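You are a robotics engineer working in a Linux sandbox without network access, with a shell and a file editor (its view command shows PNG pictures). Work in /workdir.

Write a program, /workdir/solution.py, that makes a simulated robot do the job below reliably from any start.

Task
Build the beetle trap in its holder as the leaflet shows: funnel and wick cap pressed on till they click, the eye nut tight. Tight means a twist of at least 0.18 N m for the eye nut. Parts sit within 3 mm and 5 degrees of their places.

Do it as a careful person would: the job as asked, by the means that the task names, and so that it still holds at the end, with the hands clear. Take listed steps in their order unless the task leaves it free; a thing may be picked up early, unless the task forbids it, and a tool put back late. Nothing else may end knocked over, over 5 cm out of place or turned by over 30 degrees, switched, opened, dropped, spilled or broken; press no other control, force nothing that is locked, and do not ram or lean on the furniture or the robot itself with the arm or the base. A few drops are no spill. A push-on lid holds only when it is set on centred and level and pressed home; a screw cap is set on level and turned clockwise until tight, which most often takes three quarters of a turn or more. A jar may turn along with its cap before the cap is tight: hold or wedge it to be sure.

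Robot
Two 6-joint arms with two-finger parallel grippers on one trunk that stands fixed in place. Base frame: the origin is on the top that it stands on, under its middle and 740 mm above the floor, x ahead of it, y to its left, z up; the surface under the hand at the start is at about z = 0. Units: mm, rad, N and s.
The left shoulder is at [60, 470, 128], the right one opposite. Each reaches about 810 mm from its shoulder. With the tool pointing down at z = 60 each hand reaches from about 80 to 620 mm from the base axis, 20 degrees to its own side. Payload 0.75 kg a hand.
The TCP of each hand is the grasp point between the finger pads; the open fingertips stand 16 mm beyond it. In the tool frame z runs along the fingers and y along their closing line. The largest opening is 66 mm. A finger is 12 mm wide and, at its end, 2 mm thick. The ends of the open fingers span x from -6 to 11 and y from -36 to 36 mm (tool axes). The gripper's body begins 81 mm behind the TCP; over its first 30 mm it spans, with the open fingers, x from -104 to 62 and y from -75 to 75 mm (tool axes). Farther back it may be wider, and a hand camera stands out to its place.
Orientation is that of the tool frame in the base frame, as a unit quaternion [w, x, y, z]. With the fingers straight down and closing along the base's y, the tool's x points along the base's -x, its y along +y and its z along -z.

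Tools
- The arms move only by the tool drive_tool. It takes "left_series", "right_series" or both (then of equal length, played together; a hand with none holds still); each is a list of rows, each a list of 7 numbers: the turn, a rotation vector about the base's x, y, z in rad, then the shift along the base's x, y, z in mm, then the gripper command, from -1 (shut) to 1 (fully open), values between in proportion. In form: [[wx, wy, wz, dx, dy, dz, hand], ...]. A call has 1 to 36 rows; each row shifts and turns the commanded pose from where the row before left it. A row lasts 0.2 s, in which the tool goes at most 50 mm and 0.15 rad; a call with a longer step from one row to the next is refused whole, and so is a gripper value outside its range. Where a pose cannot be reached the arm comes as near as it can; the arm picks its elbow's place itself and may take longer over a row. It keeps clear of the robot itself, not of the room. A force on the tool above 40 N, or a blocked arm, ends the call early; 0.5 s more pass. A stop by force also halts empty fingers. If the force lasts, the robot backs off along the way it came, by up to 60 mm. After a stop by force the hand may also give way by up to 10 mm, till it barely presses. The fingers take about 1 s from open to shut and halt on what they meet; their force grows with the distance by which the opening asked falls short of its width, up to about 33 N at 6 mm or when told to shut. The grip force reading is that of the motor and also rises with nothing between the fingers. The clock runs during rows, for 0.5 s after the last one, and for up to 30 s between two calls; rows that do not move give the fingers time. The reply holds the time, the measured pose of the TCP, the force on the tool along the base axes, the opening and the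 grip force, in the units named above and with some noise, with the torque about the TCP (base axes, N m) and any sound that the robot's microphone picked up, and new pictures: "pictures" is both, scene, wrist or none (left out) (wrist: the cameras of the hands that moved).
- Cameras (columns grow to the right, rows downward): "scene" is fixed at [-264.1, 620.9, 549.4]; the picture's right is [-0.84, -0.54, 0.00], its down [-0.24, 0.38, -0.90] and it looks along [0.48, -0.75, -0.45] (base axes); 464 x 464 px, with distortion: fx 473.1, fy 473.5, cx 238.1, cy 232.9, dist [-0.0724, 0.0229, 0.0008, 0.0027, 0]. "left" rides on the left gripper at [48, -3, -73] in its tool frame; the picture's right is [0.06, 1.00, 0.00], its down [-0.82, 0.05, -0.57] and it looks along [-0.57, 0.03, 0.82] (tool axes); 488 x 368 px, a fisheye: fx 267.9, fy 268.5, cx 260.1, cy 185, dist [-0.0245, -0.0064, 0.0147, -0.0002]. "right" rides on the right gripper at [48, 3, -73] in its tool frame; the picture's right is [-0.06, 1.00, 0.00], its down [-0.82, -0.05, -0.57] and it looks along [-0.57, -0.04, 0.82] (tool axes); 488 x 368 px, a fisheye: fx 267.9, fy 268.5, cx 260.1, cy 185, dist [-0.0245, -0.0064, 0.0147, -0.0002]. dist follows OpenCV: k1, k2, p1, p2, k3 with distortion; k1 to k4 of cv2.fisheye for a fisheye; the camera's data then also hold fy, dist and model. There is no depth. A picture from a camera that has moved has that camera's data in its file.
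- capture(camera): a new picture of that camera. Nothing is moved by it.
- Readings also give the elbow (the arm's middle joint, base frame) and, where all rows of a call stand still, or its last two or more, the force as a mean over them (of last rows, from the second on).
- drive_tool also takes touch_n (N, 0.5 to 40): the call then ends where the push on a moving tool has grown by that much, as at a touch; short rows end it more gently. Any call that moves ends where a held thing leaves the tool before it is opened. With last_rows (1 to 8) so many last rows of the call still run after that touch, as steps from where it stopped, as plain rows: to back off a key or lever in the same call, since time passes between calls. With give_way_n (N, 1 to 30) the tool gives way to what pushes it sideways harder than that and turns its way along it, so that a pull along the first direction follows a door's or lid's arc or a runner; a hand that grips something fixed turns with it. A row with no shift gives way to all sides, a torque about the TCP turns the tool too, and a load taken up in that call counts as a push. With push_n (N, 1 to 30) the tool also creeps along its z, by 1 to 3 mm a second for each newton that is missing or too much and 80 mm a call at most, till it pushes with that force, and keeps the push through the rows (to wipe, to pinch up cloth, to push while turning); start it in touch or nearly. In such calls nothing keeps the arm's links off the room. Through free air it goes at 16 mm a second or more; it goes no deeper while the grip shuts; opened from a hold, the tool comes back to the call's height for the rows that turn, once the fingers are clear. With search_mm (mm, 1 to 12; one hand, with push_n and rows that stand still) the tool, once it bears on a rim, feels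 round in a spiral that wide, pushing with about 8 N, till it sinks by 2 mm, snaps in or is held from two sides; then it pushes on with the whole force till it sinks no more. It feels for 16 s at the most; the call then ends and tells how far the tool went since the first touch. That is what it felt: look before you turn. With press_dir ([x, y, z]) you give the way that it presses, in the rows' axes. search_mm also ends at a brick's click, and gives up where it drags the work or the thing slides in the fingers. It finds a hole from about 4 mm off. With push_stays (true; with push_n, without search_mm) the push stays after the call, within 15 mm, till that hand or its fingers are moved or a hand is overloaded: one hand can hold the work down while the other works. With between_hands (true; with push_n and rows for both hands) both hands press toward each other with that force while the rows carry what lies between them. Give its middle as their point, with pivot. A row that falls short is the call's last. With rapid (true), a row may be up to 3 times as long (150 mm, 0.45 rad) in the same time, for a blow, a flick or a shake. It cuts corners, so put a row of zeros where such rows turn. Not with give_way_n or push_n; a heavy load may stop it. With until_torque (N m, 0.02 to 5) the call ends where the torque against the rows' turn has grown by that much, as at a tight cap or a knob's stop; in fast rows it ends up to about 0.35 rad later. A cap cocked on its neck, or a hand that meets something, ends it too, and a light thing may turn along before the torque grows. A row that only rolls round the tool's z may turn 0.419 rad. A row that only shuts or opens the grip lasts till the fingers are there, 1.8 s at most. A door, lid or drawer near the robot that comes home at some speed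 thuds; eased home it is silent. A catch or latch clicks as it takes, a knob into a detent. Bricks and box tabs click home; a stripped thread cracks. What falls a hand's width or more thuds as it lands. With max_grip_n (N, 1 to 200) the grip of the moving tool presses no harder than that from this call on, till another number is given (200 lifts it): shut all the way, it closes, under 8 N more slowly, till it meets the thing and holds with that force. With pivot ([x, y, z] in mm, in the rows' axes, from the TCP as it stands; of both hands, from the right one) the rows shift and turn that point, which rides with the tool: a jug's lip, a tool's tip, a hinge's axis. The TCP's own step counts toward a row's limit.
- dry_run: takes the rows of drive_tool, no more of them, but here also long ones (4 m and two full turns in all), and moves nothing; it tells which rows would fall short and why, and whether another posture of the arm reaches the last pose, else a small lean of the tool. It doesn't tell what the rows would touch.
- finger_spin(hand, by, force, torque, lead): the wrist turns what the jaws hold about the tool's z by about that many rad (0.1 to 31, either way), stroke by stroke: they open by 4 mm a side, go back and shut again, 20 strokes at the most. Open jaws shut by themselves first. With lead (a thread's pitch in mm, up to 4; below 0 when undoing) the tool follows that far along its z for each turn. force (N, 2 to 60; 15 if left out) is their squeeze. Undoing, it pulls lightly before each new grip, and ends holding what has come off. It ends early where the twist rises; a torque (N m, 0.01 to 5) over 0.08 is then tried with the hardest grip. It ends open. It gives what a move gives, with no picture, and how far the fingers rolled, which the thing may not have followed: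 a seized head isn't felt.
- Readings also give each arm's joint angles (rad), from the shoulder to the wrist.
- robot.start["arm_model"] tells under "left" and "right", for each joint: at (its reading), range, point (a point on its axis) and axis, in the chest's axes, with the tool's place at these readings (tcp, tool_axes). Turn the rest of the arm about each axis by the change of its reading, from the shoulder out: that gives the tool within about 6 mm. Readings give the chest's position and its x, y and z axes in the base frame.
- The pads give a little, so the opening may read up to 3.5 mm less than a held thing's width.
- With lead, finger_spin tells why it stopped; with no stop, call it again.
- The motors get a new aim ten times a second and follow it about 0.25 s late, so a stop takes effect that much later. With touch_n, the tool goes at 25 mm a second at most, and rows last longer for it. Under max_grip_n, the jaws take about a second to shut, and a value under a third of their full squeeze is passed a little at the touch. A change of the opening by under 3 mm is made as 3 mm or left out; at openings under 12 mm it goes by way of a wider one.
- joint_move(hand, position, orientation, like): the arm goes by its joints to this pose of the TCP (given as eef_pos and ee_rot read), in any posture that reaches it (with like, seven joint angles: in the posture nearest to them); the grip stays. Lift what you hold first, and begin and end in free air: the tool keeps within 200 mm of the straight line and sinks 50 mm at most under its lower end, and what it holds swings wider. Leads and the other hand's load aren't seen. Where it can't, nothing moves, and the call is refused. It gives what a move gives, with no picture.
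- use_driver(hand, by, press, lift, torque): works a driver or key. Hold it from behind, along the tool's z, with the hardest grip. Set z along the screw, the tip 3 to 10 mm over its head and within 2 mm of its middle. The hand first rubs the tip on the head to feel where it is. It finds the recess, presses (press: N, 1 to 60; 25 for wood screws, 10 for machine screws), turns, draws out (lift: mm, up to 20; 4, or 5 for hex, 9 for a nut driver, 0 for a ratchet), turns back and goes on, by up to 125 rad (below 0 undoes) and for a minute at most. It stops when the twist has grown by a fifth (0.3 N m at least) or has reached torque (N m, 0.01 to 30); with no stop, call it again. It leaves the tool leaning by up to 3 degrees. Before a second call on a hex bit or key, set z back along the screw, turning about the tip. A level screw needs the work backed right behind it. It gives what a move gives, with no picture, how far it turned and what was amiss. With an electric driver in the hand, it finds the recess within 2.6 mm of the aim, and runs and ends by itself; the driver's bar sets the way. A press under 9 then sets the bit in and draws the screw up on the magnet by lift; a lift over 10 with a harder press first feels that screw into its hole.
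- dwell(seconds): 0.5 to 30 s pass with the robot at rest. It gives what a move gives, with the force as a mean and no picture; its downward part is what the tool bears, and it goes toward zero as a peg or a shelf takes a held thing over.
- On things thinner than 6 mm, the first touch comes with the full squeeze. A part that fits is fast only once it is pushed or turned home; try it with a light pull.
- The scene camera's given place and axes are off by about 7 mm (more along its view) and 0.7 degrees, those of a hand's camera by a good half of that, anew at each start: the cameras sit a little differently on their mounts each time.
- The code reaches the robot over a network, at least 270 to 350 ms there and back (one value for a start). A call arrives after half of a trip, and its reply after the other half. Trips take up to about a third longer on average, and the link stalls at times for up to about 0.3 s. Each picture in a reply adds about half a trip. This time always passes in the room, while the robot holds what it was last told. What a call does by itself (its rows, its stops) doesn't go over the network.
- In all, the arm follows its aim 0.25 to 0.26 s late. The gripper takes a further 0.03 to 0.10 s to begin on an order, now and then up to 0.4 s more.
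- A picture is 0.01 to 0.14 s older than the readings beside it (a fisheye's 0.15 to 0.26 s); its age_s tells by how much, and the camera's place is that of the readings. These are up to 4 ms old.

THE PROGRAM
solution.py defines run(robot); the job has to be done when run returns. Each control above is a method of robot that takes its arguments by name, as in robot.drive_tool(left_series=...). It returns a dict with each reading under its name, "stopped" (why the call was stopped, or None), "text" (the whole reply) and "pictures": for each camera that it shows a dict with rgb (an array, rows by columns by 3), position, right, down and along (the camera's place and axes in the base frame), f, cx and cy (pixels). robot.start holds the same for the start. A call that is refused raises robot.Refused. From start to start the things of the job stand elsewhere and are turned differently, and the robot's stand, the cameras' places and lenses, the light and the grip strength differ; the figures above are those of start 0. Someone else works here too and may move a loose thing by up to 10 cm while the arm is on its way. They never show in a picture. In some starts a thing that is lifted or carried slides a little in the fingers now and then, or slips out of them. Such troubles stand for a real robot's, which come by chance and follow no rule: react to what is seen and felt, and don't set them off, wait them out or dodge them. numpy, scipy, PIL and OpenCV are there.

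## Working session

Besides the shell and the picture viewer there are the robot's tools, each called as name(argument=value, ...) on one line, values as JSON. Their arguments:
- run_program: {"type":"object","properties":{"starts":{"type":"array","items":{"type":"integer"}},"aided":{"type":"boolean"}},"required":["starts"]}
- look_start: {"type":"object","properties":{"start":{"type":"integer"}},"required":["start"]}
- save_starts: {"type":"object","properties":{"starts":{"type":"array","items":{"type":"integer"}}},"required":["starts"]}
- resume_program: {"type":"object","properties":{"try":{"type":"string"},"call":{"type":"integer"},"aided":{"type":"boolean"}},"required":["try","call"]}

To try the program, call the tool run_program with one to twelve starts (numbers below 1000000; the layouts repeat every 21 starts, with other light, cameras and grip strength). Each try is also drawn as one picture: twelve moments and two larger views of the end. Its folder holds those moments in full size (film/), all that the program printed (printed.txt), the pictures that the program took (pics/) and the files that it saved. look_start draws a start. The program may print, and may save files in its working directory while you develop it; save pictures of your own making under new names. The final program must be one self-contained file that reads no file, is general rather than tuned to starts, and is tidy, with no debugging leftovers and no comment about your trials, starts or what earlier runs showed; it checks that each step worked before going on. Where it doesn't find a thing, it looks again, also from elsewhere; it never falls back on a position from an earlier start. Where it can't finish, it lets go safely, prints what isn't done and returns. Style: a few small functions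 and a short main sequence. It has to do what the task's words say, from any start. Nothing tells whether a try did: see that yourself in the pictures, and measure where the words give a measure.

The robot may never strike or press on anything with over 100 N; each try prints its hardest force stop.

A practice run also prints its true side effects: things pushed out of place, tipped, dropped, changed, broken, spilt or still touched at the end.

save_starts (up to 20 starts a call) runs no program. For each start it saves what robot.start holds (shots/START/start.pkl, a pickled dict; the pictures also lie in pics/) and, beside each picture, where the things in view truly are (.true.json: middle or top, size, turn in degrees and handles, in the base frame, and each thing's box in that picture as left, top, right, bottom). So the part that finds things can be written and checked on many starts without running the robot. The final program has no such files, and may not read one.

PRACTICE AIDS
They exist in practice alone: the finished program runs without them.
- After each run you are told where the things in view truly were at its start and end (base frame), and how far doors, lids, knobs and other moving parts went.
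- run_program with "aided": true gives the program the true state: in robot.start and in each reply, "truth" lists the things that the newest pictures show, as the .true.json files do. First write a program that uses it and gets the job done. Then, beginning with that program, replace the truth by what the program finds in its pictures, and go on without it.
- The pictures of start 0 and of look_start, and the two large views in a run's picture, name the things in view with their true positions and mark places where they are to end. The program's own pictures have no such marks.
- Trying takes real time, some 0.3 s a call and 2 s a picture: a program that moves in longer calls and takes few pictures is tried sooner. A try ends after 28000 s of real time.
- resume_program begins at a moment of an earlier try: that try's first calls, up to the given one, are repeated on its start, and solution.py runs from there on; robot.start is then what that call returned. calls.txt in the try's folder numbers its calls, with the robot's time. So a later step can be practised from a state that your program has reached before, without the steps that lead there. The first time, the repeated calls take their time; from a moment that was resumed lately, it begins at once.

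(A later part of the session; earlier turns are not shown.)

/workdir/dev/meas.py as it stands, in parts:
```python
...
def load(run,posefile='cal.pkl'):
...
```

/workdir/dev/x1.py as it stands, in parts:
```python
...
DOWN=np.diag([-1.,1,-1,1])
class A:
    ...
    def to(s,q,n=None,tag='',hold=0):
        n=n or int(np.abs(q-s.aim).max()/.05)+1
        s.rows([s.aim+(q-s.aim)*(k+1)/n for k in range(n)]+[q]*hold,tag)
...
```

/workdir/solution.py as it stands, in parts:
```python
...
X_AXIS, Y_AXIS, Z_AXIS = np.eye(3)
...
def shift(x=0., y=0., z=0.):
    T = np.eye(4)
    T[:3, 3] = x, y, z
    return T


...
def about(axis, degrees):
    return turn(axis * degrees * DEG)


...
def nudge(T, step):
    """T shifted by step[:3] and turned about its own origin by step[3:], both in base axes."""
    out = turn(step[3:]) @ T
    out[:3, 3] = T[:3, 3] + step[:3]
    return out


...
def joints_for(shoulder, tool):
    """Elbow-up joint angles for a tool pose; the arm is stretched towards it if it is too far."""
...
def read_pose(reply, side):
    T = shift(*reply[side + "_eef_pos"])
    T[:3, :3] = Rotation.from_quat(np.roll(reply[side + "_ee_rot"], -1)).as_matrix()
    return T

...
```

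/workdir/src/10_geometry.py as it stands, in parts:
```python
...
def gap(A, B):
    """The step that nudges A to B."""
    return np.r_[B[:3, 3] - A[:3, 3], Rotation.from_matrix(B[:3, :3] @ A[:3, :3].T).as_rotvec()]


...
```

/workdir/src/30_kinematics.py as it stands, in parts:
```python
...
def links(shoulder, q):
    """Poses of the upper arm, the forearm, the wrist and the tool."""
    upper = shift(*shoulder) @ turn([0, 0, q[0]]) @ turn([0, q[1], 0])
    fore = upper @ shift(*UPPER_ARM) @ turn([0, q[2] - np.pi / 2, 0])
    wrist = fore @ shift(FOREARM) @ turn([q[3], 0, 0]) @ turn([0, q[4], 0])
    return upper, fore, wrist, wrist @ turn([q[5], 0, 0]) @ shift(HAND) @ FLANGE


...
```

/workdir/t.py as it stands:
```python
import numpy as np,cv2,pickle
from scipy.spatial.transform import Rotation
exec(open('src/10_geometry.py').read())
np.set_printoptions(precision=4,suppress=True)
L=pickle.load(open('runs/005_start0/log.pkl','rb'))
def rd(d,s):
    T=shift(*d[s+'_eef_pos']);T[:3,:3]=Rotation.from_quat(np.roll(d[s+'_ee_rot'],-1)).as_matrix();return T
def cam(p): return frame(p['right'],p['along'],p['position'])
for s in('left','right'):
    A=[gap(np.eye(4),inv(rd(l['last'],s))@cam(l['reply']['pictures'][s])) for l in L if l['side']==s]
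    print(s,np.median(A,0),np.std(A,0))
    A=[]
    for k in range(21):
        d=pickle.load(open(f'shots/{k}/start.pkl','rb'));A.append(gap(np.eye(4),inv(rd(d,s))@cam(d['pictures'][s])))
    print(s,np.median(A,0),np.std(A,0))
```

```bash
cd /workdir; python3 - <<'E'
import pickle,numpy as np,glob
np.set_printoptions(precision=1,suppress=True,linewidth=170)
D=pickle.load(open(sorted(glob.glob('runs/*/d.pkl'))[-1],'rb'))
for t,a,q,f,tq in D:
    if t!='away':print(t,(a-q)*1000,f)
E
```

```text
go [ 2.3  6.  -1.5  1.9  0.9  1.2] [-8.9, -17.6, -11.3]
big [ -1.7  19.3 -25.7  13.6  17.6   2.9] [0.7, 2.7, 3.1]
big [ -4.  -39.   25.8   4.1 -13.3  -0.8] [8.5, 15.6, 8.2]
big [  1.   29.5 -22.6  12.1  21.4   2.8] [1.0, 1.3, 3.7]
big [ -4.2 -19.8 -28.3   3.2  10.   -2.6] [5.9, 9.3, 2.9]
big [ 1.9 -7.  23.8  5.9 -9.5  0.7] [-8.8, -16.9, -10.3]
tiny [ 1.1 -6.8  5.8  5.1  1.4  1. ] [7.5, 9.8, 7.8]
tiny [ 2.3 -4.3 -9.7  6.2 12.9  2.2] [7.0, 11.5, 8.7]
tiny [ -0.6  -0.7 -13.8   7.2  12.   -2.7] [-3.5, -8.0, -6.2]
tiny [ 0.1 -4.2 -6.5  8.3  6.7  2. ] [-1.6, -3.3, -2.7]
tiny [ 0.4 -0.7 -9.1  9.3  8.7  2.3] [2.6, 5.3, 3.6]
tiny [ 1.2  1.2 -3.4  4.3  1.4  0.4] [-7.5, -15.2, -11.1]
tiny [ 0.2 -0.3 -3.8  6.3  4.5 -0.2] [4.6, 8.3, 7.8]
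tiny [ 1.2 -0.7 -5.9  6.3  7.3  0.4] [5.8, 10.9, 9.5]
tiny [ 0.1  5.   1.1  7.2 -2.4  1.3] [-8.2, -17.9, -11.4]
tiny [-0.3  2.4  6.5  8.2 -2.1  2.9] [3.1, 7.2, 7.4]
tiny [-1.9 -0.1 -3.9  9.3  4.8  3.3] [5.9, 10.5, 7.7]
tiny [ -1.    1.4 -15.1   5.3   8.6   2. ] [5.8, 12.3, 9.3]
tiny [  1.1   6.8 -27.4   4.4  17.5   3.4] [-1.2, -1.2, -2.6]
tiny [  0.2   2.8 -13.6   6.3   8.9   2.8] [-6.6, -14.7, -10.9]
slow [1.  5.6 0.3 9.1 6.  5. ] [3.6, 4.9, 6.6]
slow [  0.8  -7.1  20.7   7.7 -12.    2.1] [-4.8, -9.3, -4.6]
slow [ 0.2 -3.4  7.9  8.5 -3.4  4.2] [-7.3, -14.6, -9.5]
slow [ 2.7 -0.9  7.3  6.1 -4.8  3.8] [-9.1, -18.5, -10.8]
slow [ 1.2 -0.6  5.2 11.4  1.1  1. ] [4.1, 6.1, 5.6]
fast [ 2.6  0.4 -9.8 10.1  9.1  4.4] [6.0, 11.0, 7.2]
fast [4.8 1.9 0.2 7.4 2.7 3.4] [-8.3, -19.3, -10.6]
fast [3.9 1.1 7.  6.9 2.7 6.5] [-0.8, -2.1, 1.4]
fast [ 2.   0.9  7.9 10.7  3.3  4.6] [3.0, 4.8, 6.5]
fast [ 4.4 -1.   6.4  7.6 -1.5  3.9] [2.1, 1.7, 3.8]
dither [  1.3  -6.9 -23.    5.5   7.7   3.7] [-2.8, -3.1, -5.1]
dither [ -0.6 -10.3  10.9   8.2  -5.9   1.2] [-2.0, -5.6, -3.0]
dither [  0.6 -21.8  -0.3   6.6  -1.9   3.6] [9.6, 17.8, 9.7]
dither [  0.3 -35.7  19.5   4.6  -8.8   4.4] [0.0, -0.5, -3.2]
dither [  2.7 -39.9  49.3   4.5 -25.4   2.8] [6.5, 12.7, 8.1]
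dither [  1.2 -26.6  28.    4.3 -13.    3.2] [-5.5, -10.3, -9.2]
go [ 11.3 -19.6  24.5  -8.4 -10.5  10.4] [6.7, 4.3, 5.8]
big [ 17.8  12.1  25.6  -3.9 -12.3  19. ] [1.0, -0.4, 3.6]
big [ 13.6 -15.7   9.8 -14.2 -17.4  14.9] [0.9, 1.0, -4.8]
big [ 16.9  20.6  17.9  -0.7 -10.   16.4] [0.7, -1.7, 3.8]
big [ 12.5 -15.8   7.4 -15.1 -18.8   9.8] [-0.1, 1.6, -5.1]
big [16.7  9.7 22.4 -7.2 -4.2 15.9] [1.5, -1.4, 4.0]
tiny [13.7  8.2 17.8 -7.6 -5.2 12.7] [2.3, -0.1, 4.9]
tiny [12.1  7.5 17.3 -6.  -5.4 11.1] [0.0, -1.3, 3.0]
tiny [13.1  8.5 18.3 -5.  -4.4 12.1] [-0.1, -0.9, 3.4]
tiny [12.7  9.2 19.2 -4.  -2.9 11.7] [0.0, -0.9, 3.8]
tiny [15.6  7.6 21.2 -8.8 -4.7 14. ] [1.4, 0.2, 3.2]
tiny [15.8 10.5 18.6 -7.8 -2.  14.2] [0.8, -0.5, 3.8]
tiny [17.5 10.2 20.5 -7.5 -2.5 15.8] [0.8, -0.2, 2.4]
tiny [16.   5.5 21.7 -4.9 -9.2 14.5] [0.3, -1.3, 1.9]
tiny [12.3  6.6 20.6 -2.7 -8.8 10.9] [2.0, -0.7, 5.2]
tiny [11.3  7.5 21.4 -1.7 -7.4  9.9] [2.0, -0.9, 3.7]
tiny [13.9  7.5 22.6 -7.8 -7.3  9.7] [-0.4, 1.2, 3.7]
tiny [16.8  9.  23.3 -8.7 -5.8 12.3] [-0.2, 1.6, 2.3]
tiny [14.8 10.  20.5 -7.2 -5.5 12.5] [0.2, -0.2, 2.9]
tiny [13.3 10.8 21.3 -6.9 -5.9 12.9] [2.1, -1.4, 2.5]
slow [ 9.  10.7 20.1 -8.7 -7.4  8. ] [0.0, 0.9, 3.3]
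slow [ 10.8   8.8  24.1  -3.5 -10.8   9.8] [1.5, 0.4, 4.4]
slow [11.7 11.6 21.2 -3.2 -8.  10.4] [-0.4, 0.7, 3.1]
slow [ 11.3  11.1  21.   -3.5 -10.7   9.6] [0.1, 0.9, 5.0]
slow [ 15.7  11.1  21.8  -3.8 -10.7  13.6] [0.8, -1.7, 2.7]
fast [15.4 13.1 22.7 -1.3 -9.6 13.1] [1.3, -0.6, 4.6]
fast [ 17.9  12.9  21.   -4.1 -12.5  15. ] [0.0, -1.5, 1.9]
fast [ 13.8  12.   24.6  -0.1 -16.1   8.8] [1.9, -0.3, 4.5]
fast [ 17.3   9.7  27.4  -2.4 -14.9  13.8] [1.2, 0.2, 3.7]
fast [ 15.7  10.8  27.7   1.3 -13.   10.3] [0.6, -1.2, 3.6]
dither [ 18.3  -2.6  16.8  -7.6 -11.6  17.4] [0.6, -0.2, -1.5]
dither [ 21.4  -9.8  24.1  -6.4 -14.2  18.6] [6.3, 0.4, 4.9]
dither [ 14.7  -1.9   9.3  -6.5 -13.6  14. ] [-0.6, 0.1, -4.1]
dither [ 26.2  -1.6  14.5  -6.4 -12.9  25.5] [1.1, -0.3, -1.9]
dither [ 22.1  -3.5  14.8  -7.7 -15.   21.1] [0.7, 0.1, -1.4]
dither [ 23.9  -1.3  16.3  -6.4 -14.9  21.1] [3.2, 1.7, 1.9]
```

```bash
cd /workdir; cat src/00* src/10* src/30* > t.py; cat >> t.py <<'E'
import pickle,glob
np.set_printoptions(precision=1,suppress=True,linewidth=170)
D=pickle.load(open(sorted(glob.glob('runs/*/d.pkl'))[-1],'rb'))
sh=np.array([60,-470,128.])
for i,(t,a,q,f,tq) in enumerate(D):
    g=gap(links(sh,a)[3],links(sh,q)[3])
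    if t in('go','tiny','slow'):print(t,g[:3],g[3:]*1000,q[2].round(3))
E
python3 t.py; head -40 runs/008_start3/calls.txt | cut -d' ' -f2 | tr '\n' ' '
```

```text
go [ 0.9 -1.4  2.5] [ 4. -4. -2.] 0.486
tiny [ 2.   0.8 -1.7] [-1.8 -4.2 -2.5] 0.48
tiny [ 3.2  1.3 -4.7] [-3.5 -4.4 -2.9] 0.497
tiny [ 1.6  1.  -4.1] [-5.3 -4.5 -5.4] 0.502
tiny [ 2.1  0.7 -3.8] [-7.  -4.7 -1.8] 0.495
tiny [ 2.2  0.3 -2.8] [-4.7 -6.8 -2.2] 0.499
tiny [ 1.1 -0.7 -0.3] [-2.5 -3.  -2.7] 0.494
tiny [ 1.4  0.1 -1.2] [-2.2 -5.2 -3.2] 0.496
tiny [ 2.   0.3 -1.9] [-1.9 -5.3 -3.6] 0.499
tiny [ 0.7 -1.6  2.7] [ 0.4 -7.4 -2.1] 0.493
tiny [ 1.  -0.9  2.9] [ 2.7 -9.6 -0.5] 0.488
tiny [ 1.   0.3 -1.1] [-3.  -7.7  1.1] 0.5
tiny [ 0.6  0.2 -3.4] [-6.7 -1.8  0.6] 0.512
tiny [ 1.4 -0.1 -4. ] [-4.4 -2.   0.1] 0.525
tiny [ 1.3 -0.1 -2.3] [-4.1 -4.1 -0.3] 0.512
slow [ 2.1 -0.5  2.7] [  7.2 -12.5  -0.1] 0.503
slow [ 1.6 -0.7  2. ] [-1.6 -6.9 -1.8] 0.486
slow [ 1.6 -0.4  0.4] [-2.2 -7.2  0.5] 0.503
slow [ 2.  -1.3  1.5] [-0.8 -5.5 -1.3] 0.508
slow [ 2.6 -0.4  0.9] [  0.6 -11.8  -4.8] 0.514
go [4.4 0.9 3.3] [6. 8. 0.] 1.955
tiny [ 1.3 -0.9  7. ] [ 14.1 -17.2  -0.1] 1.963
tiny [ 1.2 -0.9  6.7] [ 12.2 -16.3  -0.2] 1.965
tiny [ 1.6 -1.2  7.2] [ 12.3 -19.5  -0.4] 1.965
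tiny [ 2.  -1.2  7.6] [ 12.5 -22.6  -0.5] 1.965
tiny [ 2.1 -0.7  7.9] [ 16.6 -19.8  -0.6] 1.964
tiny [ 1.9 -1.   7.7] [ 16.7 -22.9  -0.8] 1.967
tiny [ 2.3 -1.3  8.2] [ 16.9 -24.1  -0.9] 1.966
tiny [ 1.9 -1.7  7.6] [ 11.  -15.3  -0.9] 1.966
tiny [ 1.6 -1.5  7.4] [  9.2 -16.4  -1. ] 1.968
tiny [ 1.9 -1.4  7.8] [  9.3 -19.6  -1.1] 1.969
tiny [ 1.9 -0.6  8.2] [ 15.5 -18.7  -3.4] 1.968
tiny [ 2.2 -0.9  8.7] [ 17.6 -21.9  -3.5] 1.969
tiny [ 1.7 -1.   8.1] [ 15.9 -21.   -1.6] 1.972
tiny [ 1.6 -0.8  8.5] [ 16.1 -22.2   0.3] 1.973
slow [0.8 0.2 8.1] [ 16.9 -18.8  -0.2] 1.978
slow [ 1.6 -0.9  8.8] [ 11.8 -19.4  -0.4] 1.978
slow [ 1.5 -1.2  8.5] [ 12.8 -22.   -0.9] 1.985
slow [ 1.  -1.2  8.3] [ 11.9 -18.6  -1.2] 1.989
slow [ 1.6 -1.9  8.5] [ 13.1 -19.2  -1.6] 1.992
4.3 8.4 9.9 11.6 13.0 14.5 16.0 17.1 18.1 19.3 20.6 21.7 22.8 23.9 24.9 26.0 27.0 28.1 29.3 30.4 31.4 33.9 36.4 38.8 41.3 43.8 45.3 46.7 48.2 49.7 51.1 52.4 55.5 56.9 59.9 61.2 64.3 65.7 68.7 70.0 
```

```bash
cd /workdir; python3 - <<'E'
s=open('dev/x1.py').read().split('def run')[0]
s+='''
def run(robot):
    a=A(robot,'right');L=A(robot,'left');L.to(joints_for(L.sh,shift(330,450,280)@DOWN))
    def show(t):
        g=gap(links(a.sh,a.aim)[3],read_pose(a.last,'right'));print(t,g[:3].round(1),(g[3:]*1000).round(),a.last['right_wrist_force'],file=open('o.txt','a'))
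    for P in((250,-300,250),(285,-80,250),(285,-40,280)):
        q=joints_for(a.sh,shift(*P)@DOWN);a.to(q,tag='go');show('go')
        for k in range(4):a.last=robot.dwell(seconds=.5);show('dwell')
        for k in range(4):a.to(a.aim,1);show('zero')
        for k in range(6):a.to(joints_for(a.sh,shift(0,0,-.3)@links(a.sh,a.aim)[3]),1);show('down')
        for k in range(3):a.last=robot.dwell(seconds=.5);show('dwell')
'''
open('dev/x2.py','w').write(s)
E
cat src/00* src/10* src/30* dev/x2.py > solution.py
```

```text
(no output)
```

run_program(starts=[3], aided=true)

```text
start 3: the program ran to its end; ended at 77 s after 55 calls; force stops 0; side effects: none; picture: runs/009_start3/film.png
truly, at the start (base frame, mm): catch jar middle [138.0, 282.0, 38.0], turned 58.0 degrees; drain strainer middle [403.0, 235.0, 29.0], turned 92.0 degrees; trap fin middle [308.0, 230.0, 70.0], turned -3.0 degrees; trap fin middle [306.0, 185.0, 70.0], turned -3.0 degrees; trap fin middle [304.0, 140.0, 70.0], turned -3.0 degrees; trap fin middle [302.0, 95.0, 70.0], turned -3.0 degrees; trap roof middle [288.0, -394.0, 12.0], turned 100.0 degrees; lure vial middle [372.0, 0.0, 30.0], turned -58.0 degrees; trap funnel middle [152.0, -46.0, 77.0], turned 151.0 degrees; eye nut middle [408.0, -200.0, 8.0], turned 133.0 degrees; wick cap middle [152.0, -349.0, 10.0], turned 2.0 degrees; fin rack middle [281.0, 163.0, 22.0], turned -93.0 degrees; trap leaflet middle [576.0, 77.0, 133.0], turned -91.0 degrees
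truly, at the end (base frame, mm): catch jar middle [138.0, 282.0, 38.0], turned 58.0 degrees; drain strainer middle [403.0, 235.0, 29.0], turned 92.0 degrees; trap fin middle [308.0, 230.0, 70.0], turned -3.0 degrees; trap fin middle [306.0, 185.0, 70.0], turned -3.0 degrees; trap fin middle [304.0, 140.0, 70.0], turned -3.0 degrees; trap fin middle [302.0, 95.0, 70.0], turned -3.0 degrees; trap roof middle [288.0, -394.0, 12.0], turned 100.0 degrees; lure vial middle [372.0, 0.0, 30.0], turned -58.0 degrees; trap funnel middle [152.0, -46.0, 77.0], turned 151.0 degrees; eye nut middle [408.0, -200.0, 8.0], turned 133.0 degrees; wick cap middle [152.0, -349.0, 10.0], turned 2.0 degrees; fin rack middle [281.0, 163.0, 22.0], turned -93.0 degrees; trap leaflet middle [576.0, 77.0, 133.0], turned -91.0 degrees
```

```bash
cd /workdir; cat $(ls -d runs/* | tail -1)/o.txt
```

```text
go [2.2 1.6 3.9] [-4. 10.  4.] [6.0, 6.3, 5.8]
dwell [1.9 1.3 3.4] [-2.  8.  2.] [5.8, 7.9, 5.5]
dwell [1.9 1.3 3.4] [-2.  8.  2.] [6.4, 6.4, 5.0]
dwell [1.9 1.3 3.4] [-2.  8.  2.] [6.4, 6.8, 5.6]
dwell [2.2 1.  3.1] [-2.  8.  2.] [7.1, 6.7, 5.9]
zero [2.2 1.  3.1] [-2.  8.  2.] [6.7, 6.9, 6.1]
zero [2.2 1.  3.1] [-2.  8.  2.] [6.9, 6.3, 5.3]
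zero [2.2 1.  3.1] [-2.  8.  2.] [6.4, 6.8, 6.0]
zero [2.2 1.  3.1] [-2.  8.  2.] [6.6, 7.1, 5.2]
down [2.2 1.  3.4] [-2.  8.  2.] [6.8, 7.4, 6.0]
down [1.5 1.  2.8] [-2.  8.  2.] [7.3, 5.3, 5.2]
down [1.1 0.7 2.4] [-4.  8.  2.] [7.2, 5.9, 5.0]
down [1.  1.  2.2] [-2.  8.  4.] [7.8, 4.7, 6.0]
down [0.9 1.  2.6] [-2.  8.  4.] [6.2, 5.9, 4.7]
down [0.9 1.  2.9] [-2.  8.  4.] [6.5, 5.3, 5.4]
dwell [0.9 1.  2.9] [-2.  8.  4.] [6.7, 6.2, 4.9]
dwell [0.9 1.  2.9] [-2.  8.  4.] [6.4, 5.2, 4.8]
dwell [0.9 1.  2.9] [-2.  8.  4.] [7.1, 5.6, 4.7]
go [ 2.2 -2.   2.5] [ 2. -2.  4.] [-7.0, -12.4, -7.8]
dwell [ 2.3 -1.1  2.2] [ 2. -2.  4.] [-8.2, -13.8, -8.8]
dwell [ 2.3 -1.1  2.2] [ 2. -2.  4.] [-7.5, -15.0, -8.6]
dwell [ 2.3 -1.1  2.2] [ 2. -2.  4.] [-7.7, -12.8, -8.3]
dwell [ 2.3 -1.1  2.2] [ 2. -2.  4.] [-7.1, -14.3, -8.6]
zero [ 2.3 -1.1  2.2] [ 2. -2.  4.] [-7.6, -13.8, -8.9]
zero [ 2.3 -1.1  2.2] [ 2. -2.  4.] [-7.7, -13.6, -9.1]
zero [ 2.3 -1.1  2.2] [ 2. -2.  4.] [-7.7, -14.5, -8.3]
zero [ 2.3 -1.1  2.2] [ 2. -2.  4.] [-6.9, -13.5, -7.9]
down [ 1.9 -0.9  2.5] [ 2. -4.  4.] [-1.7, -4.9, -0.6]
down [ 0.6 -0.4  2.4] [-0. -2.  4.] [4.1, 5.7, 5.7]
down [ 0.6 -0.3  2.2] [-0. -2.  4.] [4.5, 5.0, 6.6]
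down [ 0.9 -0.3  2.1] [-0. -2.  4.] [4.1, 5.9, 6.1]
down [ 0.9 -0.2  2. ] [-0. -4.  4.] [3.9, 5.0, 6.4]
down [0.5 0.1 2.3] [-0. -4.  4.] [1.7, 0.8, 3.3]
dwell [0.5 0.1 2.3] [-0. -4.  4.] [0.7, 1.5, 2.7]
dwell [0.5 0.1 2.3] [-0. -4.  4.] [0.8, 0.5, 2.2]
dwell [0.5 0.1 2.3] [-0. -4.  4.] [1.6, 1.7, 2.0]
go [ 0.7 -1.2  0.8] [-0. -4.  4.] [-9.8, -18.3, -11.6]
dwell [ 0.7 -1.2  0.9] [-0. -4.  4.] [-8.6, -17.8, -12.2]
dwell [ 0.7 -1.2  0.9] [-0. -4.  4.] [-9.4, -17.7, -12.2]
dwell [ 0.7 -1.2  0.9] [-0. -4.  4.] [-7.9, -18.0, -12.8]
dwell [ 0.7 -1.2  0.9] [-0. -4.  4.] [-8.4, -17.7, -12.4]
zero [ 0.7 -1.2  0.9] [-0. -4.  4.] [-8.1, -18.5, -12.0]
zero [ 0.7 -1.2  0.9] [-0. -4.  4.] [-9.2, -18.5, -11.3]
zero [ 0.7 -1.2  0.9] [-0. -4.  4.] [-8.8, -18.0, -12.0]
zero [ 0.7 -1.2  0.9] [-0. -4.  4.] [-8.4, -17.9, -11.1]
down [ 0.7 -0.6  2.2] [ 2. -4.  4.] [-8.4, -17.4, -11.9]
down [ 0.6 -0.3  2.4] [ 2. -4.  4.] [-5.0, -11.5, -7.0]
down [0.9 0.1 2.4] [ 2. -4.  4.] [4.2, 5.6, 6.9]
down [1.  0.2 2.6] [ 2. -6.  4.] [2.6, 4.1, 6.7]
down [1.  0.2 2.9] [ 2. -6.  4.] [2.5, 3.8, 5.7]
down [1.  0.2 3.2] [ 2. -6.  4.] [2.0, 4.1, 4.7]
dwell [1.  0.2 3.2] [ 2. -6.  4.] [2.5, 4.6, 5.6]
dwell [1.  0.2 3.2] [ 2. -6.  4.] [2.4, 4.9, 5.7]
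dwell [1.  0.2 3.2] [ 2. -6.  4.] [3.0, 3.6, 5.7]
```

```bash
cd /workdir; cat > dev/x3.py <<'E'
import pickle
np.set_printoptions(precision=1,suppress=True,linewidth=170)
DOWN=np.diag([-1.,1,-1,1])
def run(robot):
    rng=np.random.default_rng(1);last=robot.start;out=open('o.txt','w')
    def step(g,n=1,side='right',hold=0):
        nonlocal last
        last=robot.drive_tool(**{side+'_series':[[float(x) for x in np.r_[g[3:],g[:3],n]/n]]*n+[[0,0,0,0,0,0,1]]*hold})
    step(gap(read_pose(last,'left'),shift(330,450,280)@DOWN),12,'left')
    for P in((250,-300,100),(285,-60,130),(285,-60,260)):
        for trial in range(6):
            T=shift(*(np.array(P)+rng.normal(size=3)*12))@about(Z_AXIS,rng.normal()*10)@DOWN
            g=gap(read_pose(last,'right'),T);step(g,int(np.linalg.norm(g[:3])/25+np.linalg.norm(g[3:])/.1)+1)
            E=[]
            for k in range(8):
                g=gap(read_pose(last,'right'),T);E.append(g)
                if trial%3==0:step(g*.7)
                elif trial%3==1:step(g*.7,4)
                else:step(g*np.r_[.5,.5,.5,.2,.2,.2],1,hold=2)
            E=np.array(E);print(trial%3,'xy',np.hypot(E[:,0],E[:,1]),'z',E[:,2],'rot',(np.linalg.norm(E[:,3:],axis=1)*1000).round().astype(int),file=out)
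    out.close()
E
cat src/00* src/10* src/30* dev/x3.py > solution.py
```

```text
(no output)
```

run_program(starts=[3], aided=true)

```text
start 3: the program ran to its end; ended at 238 s after 163 calls; force stops 0; side effects: none; picture: runs/010_start3/film.png
truly, at the start (base frame, mm): catch jar middle [138.0, 282.0, 38.0], turned 58.0 degrees; drain strainer middle [403.0, 235.0, 29.0], turned 92.0 degrees; trap fin middle [308.0, 230.0, 70.0], turned -3.0 degrees; trap fin middle [306.0, 185.0, 70.0], turned -3.0 degrees; trap fin middle [304.0, 140.0, 70.0], turned -3.0 degrees; trap fin middle [302.0, 95.0, 70.0], turned -3.0 degrees; trap roof middle [288.0, -394.0, 12.0], turned 100.0 degrees; lure vial middle [372.0, 0.0, 30.0], turned -58.0 degrees; trap funnel middle [152.0, -46.0, 77.0], turned 151.0 degrees; eye nut middle [408.0, -200.0, 8.0], turned 133.0 degrees; wick cap middle [152.0, -349.0, 10.0], turned 2.0 degrees; fin rack middle [281.0, 163.0, 22.0], turned -93.0 degrees; trap leaflet middle [576.0, 77.0, 133.0], turned -91.0 degrees
truly, at the end (base frame, mm): catch jar middle [138.0, 282.0, 38.0], turned 58.0 degrees; drain strainer middle [403.0, 235.0, 29.0], turned 92.0 degrees; trap fin middle [308.0, 230.0, 70.0], turned -3.0 degrees; trap fin middle [306.0, 185.0, 70.0], turned -3.0 degrees; trap fin middle [304.0, 140.0, 70.0], turned -3.0 degrees; trap fin middle [302.0, 95.0, 70.0], turned -3.0 degrees; trap roof middle [288.0, -394.0, 12.0], turned 100.0 degrees; lure vial middle [372.0, 0.0, 30.0], turned -58.0 degrees; trap funnel middle [152.0, -46.0, 77.0], turned 151.0 degrees; eye nut middle [408.0, -200.0, 8.0], turned 133.0 degrees; wick cap middle [152.0, -349.0, 10.0], turned 2.0 degrees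; fin rack middle [281.0, 163.0, 22.0], turned -93.0 degrees; trap leaflet middle [576.0, 77.0, 133.0], turned -91.0 degrees
```

```bash
cd /workdir; cat $(ls -d runs/* | tail -1)/o.txt
```

```text
0 xy [1.5 2.3 0.5 0.3 0.3 1.1 1.5 1.6] z [-2.6 -2.2 -2.1 -1.5 -1.4 -0.   0.7  1.2] rot [11  3 10 13 11  8  5  6]
1 xy [3.  2.4 1.3 0.8 0.7 0.6 1.4 1.1] z [-3.6 -1.9 -0.1  0.3  0.3  0.3  0.2  0.5] rot [ 9 10  2  1  1  1  1  2]
2 xy [1.8 1.9 2.  1.6 1.6 0.6 0.5 0.4] z [ 6.2  2.8  2.9  2.5  2.4  0.7  0.1 -1.3] rot [21 20 19 18 18 17 16 12]
0 xy [2.6 0.2 1.1 0.9 0.9 1.1 1.1 1.1] z [-2.2 -0.7  0.5  0.5  0.5  0.5  0.5  0.4] rot [4 4 3 2 4 6 4 4]
1 xy [1.4 0.6 2.  2.9 1.6 1.1 1.  1.7] z [-4.3 -2.1 -1.6 -1.6  0.2  0.8  0.8  0.8] rot [ 6  5 10 11  6  3  9 13]
2 xy [2.7 2.  1.3 0.3 0.3 0.3 0.7 0.7] z [ 8.3  4.3  2.2  1.1  1.1  0.3 -0.1 -0.2] rot [16 16 17 10 10 10  8  9]
0 xy [2.5 1.1 1.5 1.2 0.6 1.2 1.9 1.7] z [-1.6 -0.8 -1.  -1.  -1.  -1.  -1.  -0.5] rot [30 13  5  3  3  4  6  5]
1 xy [2.4 1.1 0.9 0.7 0.8 1.2 1.  0.8] z [ 1.   1.  -0.2 -0.2 -0.2 -0.1  0.3  1.9] rot [15  6  3  3  5  4  2  6]
2 xy [4.2 1.8 0.6 0.8 0.8 0.8 0.8 0.9] z [-3.1 -1.5 -0.9 -0.9 -0.9 -0.9 -0.9  0.3] rot [12  7  6  6  6  6  6  6]
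0 xy [1.6 1.1 0.9 0.5 0.3 0.1 0.2 0.2] z [12.4  3.3  2.9  0.9 -0.6 -1.5 -1.5 -1.5] rot [36  7  8  5  2  5  5  5]
1 xy [4.  1.5 1.3 0.6 0.7 0.5 0.8 0.7] z [-8.3 -2.5 -1.4 -0.5  0.  -0.1 -0.3 -0.1] rot [12  8  6  4  7  5  3  1]
2 xy [2.8 0.5 0.5 0.1 0.3 0.3 0.3 0.3] z [-0.6  0.6  0.6  0.8  0.2  0.2  0.2  0.2] rot [7 6 6 6 3 3 3 3]
0 xy [0.8 1.3 1.3 0.9 0.9 1.3 1.5 0.6] z [1.4 0.5 0.5 0.2 0.2 2.9 5.6 1.8] rot [5 3 3 4 4 9 7 6]
1 xy [4.3 1.8 0.9 1.1 1.2 1.  0.6 0.6] z [ 3.6  2.4 -0.7 -1.4 -1.5 -1.5  0.4  0.4] rot [15  5  4  4  9  8  3  3]
2 xy [0.9 1.  1.7 1.9 1.9 0.9 0.4 0.5] z [ 1.6  1.7 -1.7 -1.7 -1.7 -6.8 -4.4 -4.2] rot [10 11 10 11 11 16 16 14]
0 xy [1.3 1.3 1.3 0.8 0.6 1.2 1.8 1.5] z [ 1.7  1.7 -2.6 -3.  -1.8 -1.1  0.3  1. ] rot [8 4 2 2 4 8 6 4]
1 xy [2.3 1.1 1.5 1.7 0.6 0.4 0.4 1.5] z [11.9  6.6  3.9  0.6 -1.2 -2.2 -1.2 -1.2] rot [22 21 13  6  5  6  8 10]
2 xy [3.9 1.4 1.1 0.8 0.4 0.9 1.5 1.4] z [-8.6 -5.5 -2.2 -2.2 -0.9 -0.7 -3.  -3. ] rot [13 13 12 12 12 11  7  9]
```

```bash
cd /workdir; cat > dev/x4.py <<'E'
import pickle
np.set_printoptions(precision=1,suppress=True,linewidth=170)
DOWN=np.diag([-1.,1,-1,1])
def run(robot):
    last=robot.start;out=open('o.txt','w')
    def rows(R,side='right'):
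        nonlocal last
        last=robot.drive_tool(**{side+'_series':[[float(x) for x in np.r_[g[3:],g[:3],1]] for g in R]})
    rows([gap(read_pose(last,'left'),shift(330,450,280)@DOWN)/12]*12,'left')
    T=shift(285,-80,230)@DOWN
    rows([gap(read_pose(last,'right'),T)/10]*10)
    v=lambda *a:np.r_[a,np.zeros(6-len(a))]
    def test(name,seqs):
        nonlocal T
        E=[];F=[];t0=last['t']
        for R in seqs:
            rows(R);T=nudge(T,np.sum(R,0));E.append(gap(T,read_pose(last,'right')));F.append(last['right_wrist_force'][1])
        E=np.array(E);print(name,round((last['t']-t0)/len(seqs),2),'\n x',E[:,0],'\n y',E[:,1],'\n z',E[:,2],'\n rx',E[:,3]*1000,'\n ry',E[:,4]*1000,'\n F',F,file=out)
    test('eps',[[v(0,0,1e-3*(-1)**k)] for k in range(8)])
    test('updown',[[v(0,0,15)]+[v(0,0,-3)]*5]*8)
    test('updown slow',[[v(0,0,10)]+[v(0,0,-3)]*2+[v(0,0,-.5)]*8+[v()]*2]*8)
    test('updown y+.3',[[v(0,.3,10)]+[v(0,0,-3)]*2+[v(0,0,-.5)]*8+[v()]*2]*12)
    test('y+.3',[[v(0,.3)]]*16)
    test('x+.3',[[v(.3)]]*16)
    test('roll',[[v(0,0,0,0,0,.05*(-1)**k)] for k in range(8)])
    out.close()
E
cat src/00* src/10* src/30* dev/x4.py > solution.py
```

```text
(no output)
```

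run_program(starts=[3], aided=true)

```text
start 3: the program ran to its end; ended at 144 s after 78 calls; force stops 0; side effects: none; picture: runs/011_start3/film.png
truly, at the start (base frame, mm): catch jar middle [138.0, 282.0, 38.0], turned 58.0 degrees; drain strainer middle [403.0, 235.0, 29.0], turned 92.0 degrees; trap fin middle [308.0, 230.0, 70.0], turned -3.0 degrees; trap fin middle [306.0, 185.0, 70.0], turned -3.0 degrees; trap fin middle [304.0, 140.0, 70.0], turned -3.0 degrees; trap fin middle [302.0, 95.0, 70.0], turned -3.0 degrees; trap roof middle [288.0, -394.0, 12.0], turned 100.0 degrees; lure vial middle [372.0, 0.0, 30.0], turned -58.0 degrees; trap funnel middle [152.0, -46.0, 77.0], turned 151.0 degrees; eye nut middle [408.0, -200.0, 8.0], turned 133.0 degrees; wick cap middle [152.0, -349.0, 10.0], turned 2.0 degrees; fin rack middle [281.0, 163.0, 22.0], turned -93.0 degrees; trap leaflet middle [576.0, 77.0, 133.0], turned -91.0 degrees
truly, at the end (base frame, mm): catch jar middle [138.0, 282.0, 38.0], turned 58.0 degrees; drain strainer middle [403.0, 235.0, 29.0], turned 92.0 degrees; trap fin middle [308.0, 230.0, 70.0], turned -3.0 degrees; trap fin middle [306.0, 185.0, 70.0], turned -3.0 degrees; trap fin middle [304.0, 140.0, 70.0], turned -3.0 degrees; trap fin middle [302.0, 95.0, 70.0], turned -3.0 degrees; trap roof middle [288.0, -394.0, 12.0], turned 100.0 degrees; lure vial middle [372.0, 0.0, 30.0], turned -58.0 degrees; trap funnel middle [152.0, -46.0, 77.0], turned 151.0 degrees; eye nut middle [408.0, -200.0, 8.0], turned 133.0 degrees; wick cap middle [152.0, -349.0, 10.0], turned 2.0 degrees; fin rack middle [281.0, 163.0, 22.0], turned -93.0 degrees; trap leaflet middle [576.0, 77.0, 133.0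], turned -91.0 degrees
```

```bash
cd /workdir; cat $(ls -d runs/* | tail -1)/o.txt
```

```text
eps 1.06 
 x [-0.3 -0.3 -0.3 -0.3 -0.3 -0.3 -0.3 -0.3] 
 y [-3.5 -3.5 -3.5 -3.5 -3.5 -3.5 -3.5 -3.5] 
 z [1.8 1.8 1.8 1.8 1.8 1.8 1.8 1.8] 
 rx [-2. -2. -2. -2. -2. -2. -2. -2.] 
 ry [-2. -2. -2. -2. -2. -2. -2. -2.] 
 F [-13.6, -13.2, -13.3, -13.3, -12.4, -12.5, -13.1, -12.9]
updown 2.08 
 x [ 0.4 -0.3 -1.  -0.8 -0.9 -0.9 -0.8 -0.9] 
 y [-1.  -0.6 -0.6 -0.5 -0.3 -0.2 -0.1 -0.3] 
 z [5.2 3.1 4.2 2.3 4.  4.3 1.7 1.6] 
 rx [ 4.  0.  0.  0.  4.  4. -2. -2.] 
 ry [-6. -4. -4. -4. -6. -6. -2. -2.] 
 F [4.2, 4.4, 4.7, 5.0, 3.7, 3.8, 5.3, 5.9]
updown slow 3.47 
 x [-1.1 -0.9 -1.2 -0.9 -1.1 -1.  -1.1 -1.1] 
 y [-0.2  0.2 -0.3  0.1 -0.2  0.   0.1 -0.1] 
 z [1.1 1.3 2.5 2.2 2.8 2.3 0.7 2. ] 
 rx [-2.  0. -2.  0. -2. -2. -2. -2.] 
 ry [-2. -4. -2. -4. -4. -4. -2. -2.] 
 F [6.6, 4.8, 2.0, 6.2, 2.9, 5.6, 6.1, 5.8]
updown y+.3 3.48 
 x [-0.9 -0.9 -0.7 -0.8 -0.6 -0.5 -0.5 -0.5 -0.3 -0.4 -0.7 -0.9] 
 y [ 0.  -0.8 -0.4 -0.7 -0.8 -0.1 -0.6 -0.8 -0.4 -0.3 -1.4 -1.3] 
 z [2.6 1.8 2.9 3.9 5.7 1.7 0.  3.2 4.1 4.8 3.  3. ] 
 rx [ 0. -2.  0.  2.  4. -2. -4.  0.  2.  4.  0.  0.] 
 ry [-4. -2. -4. -4. -6. -2. -2. -4. -6. -6. -4. -4.] 
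 F [5.4, 2.3, 5.4, 4.1, 1.8, 5.2, 7.0, 2.9, 2.6, 3.5, 5.9, 4.7]
y+.3 1.08 
 x [-0.9 -0.9 -0.9 -0.9 -0.9 -0.9 -0.6 -0.6 -0.6 -1.  -0.8 -1.1 -1.1 -0.8 -0.6 -0.6] 
 y [-1.6 -1.9 -2.2 -2.5 -2.8 -3.1 -2.8 -3.1 -3.4 -3.5 -3.2 -3.2 -3.5 -3.6 -3.4 -3.6] 
 z [3.  3.  3.  3.  3.  3.  2.9 2.9 2.9 2.9 2.9 2.9 2.9 2.2 0.8 0.8] 
 rx [ 0.  0.  0.  0.  0.  0.  0.  0.  0.  0.  0.  0.  0. -2. -4. -4.] 
 ry [-4. -4. -4. -4. -4. -4. -4. -4. -4. -4. -4. -4. -4. -2. -2. -2.] 
 F [4.9, -4.4, -4.3, -3.9, -3.9, -4.5, -13.7, -12.8, -12.7, -8.4, -13.8, -8.7, -8.4, -11.8, -12.9, -10.6]
x+.3 1.07 
 x [-0.8 -1.3 -1.6 -1.4 -1.7 -2.  -2.3 -2.6 -2.9 -2.5 -2.4 -2.6 -2.6 -2.9 -3.2 -3.5] 
 y [-2.4 -2.6 -2.6 -1.9 -1.9 -1.9 -1.9 -1.9 -1.9 -1.4 -0.7 -0.5 -0.6 -0.6 -0.6 -0.6] 
 z [1.7 2.3 2.3 2.1 2.2 2.2 2.1 2.1 2.1 2.1 2.  2.1 2.1 2.1 2.1 2.1] 
 rx [0. 0. 0. 0. 0. 0. 0. 0. 0. 0. 0. 0. 0. 0. 0. 0.] 
 ry [-4. -4. -4. -4. -4. -4. -4. -4. -4. -4. -4. -4. -4. -4. -4. -4.] 
 F [-13.0, -13.7, -13.7, -13.7, -13.5, -7.2, -13.1, -12.1, -13.0, -13.3, -12.1, -13.4, -9.5, -11.0, -10.2, -10.2]
roll 1.09 
 x [-1.4 -1.3 -1.6 -1.8 -1.2 -1.6 -1.7 -1.3] 
 y [ 0.   0.  -0.7 -1.2 -0.5 -1.2 -1.2 -1.4] 
 z [2.  1.9 2.  2.  2.  2.  2.  2.1] 
 rx [6.2 6.  2.1 0.  4.2 0.  0.1 0. ] 
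 ry [-7.8 -8.  -5.9 -6.  -7.9 -6.  -6.  -6. ] 
 F [5.1, -2.6, -10.7, -13.0, -6.8, -13.0, -10.1, -12.6]
```

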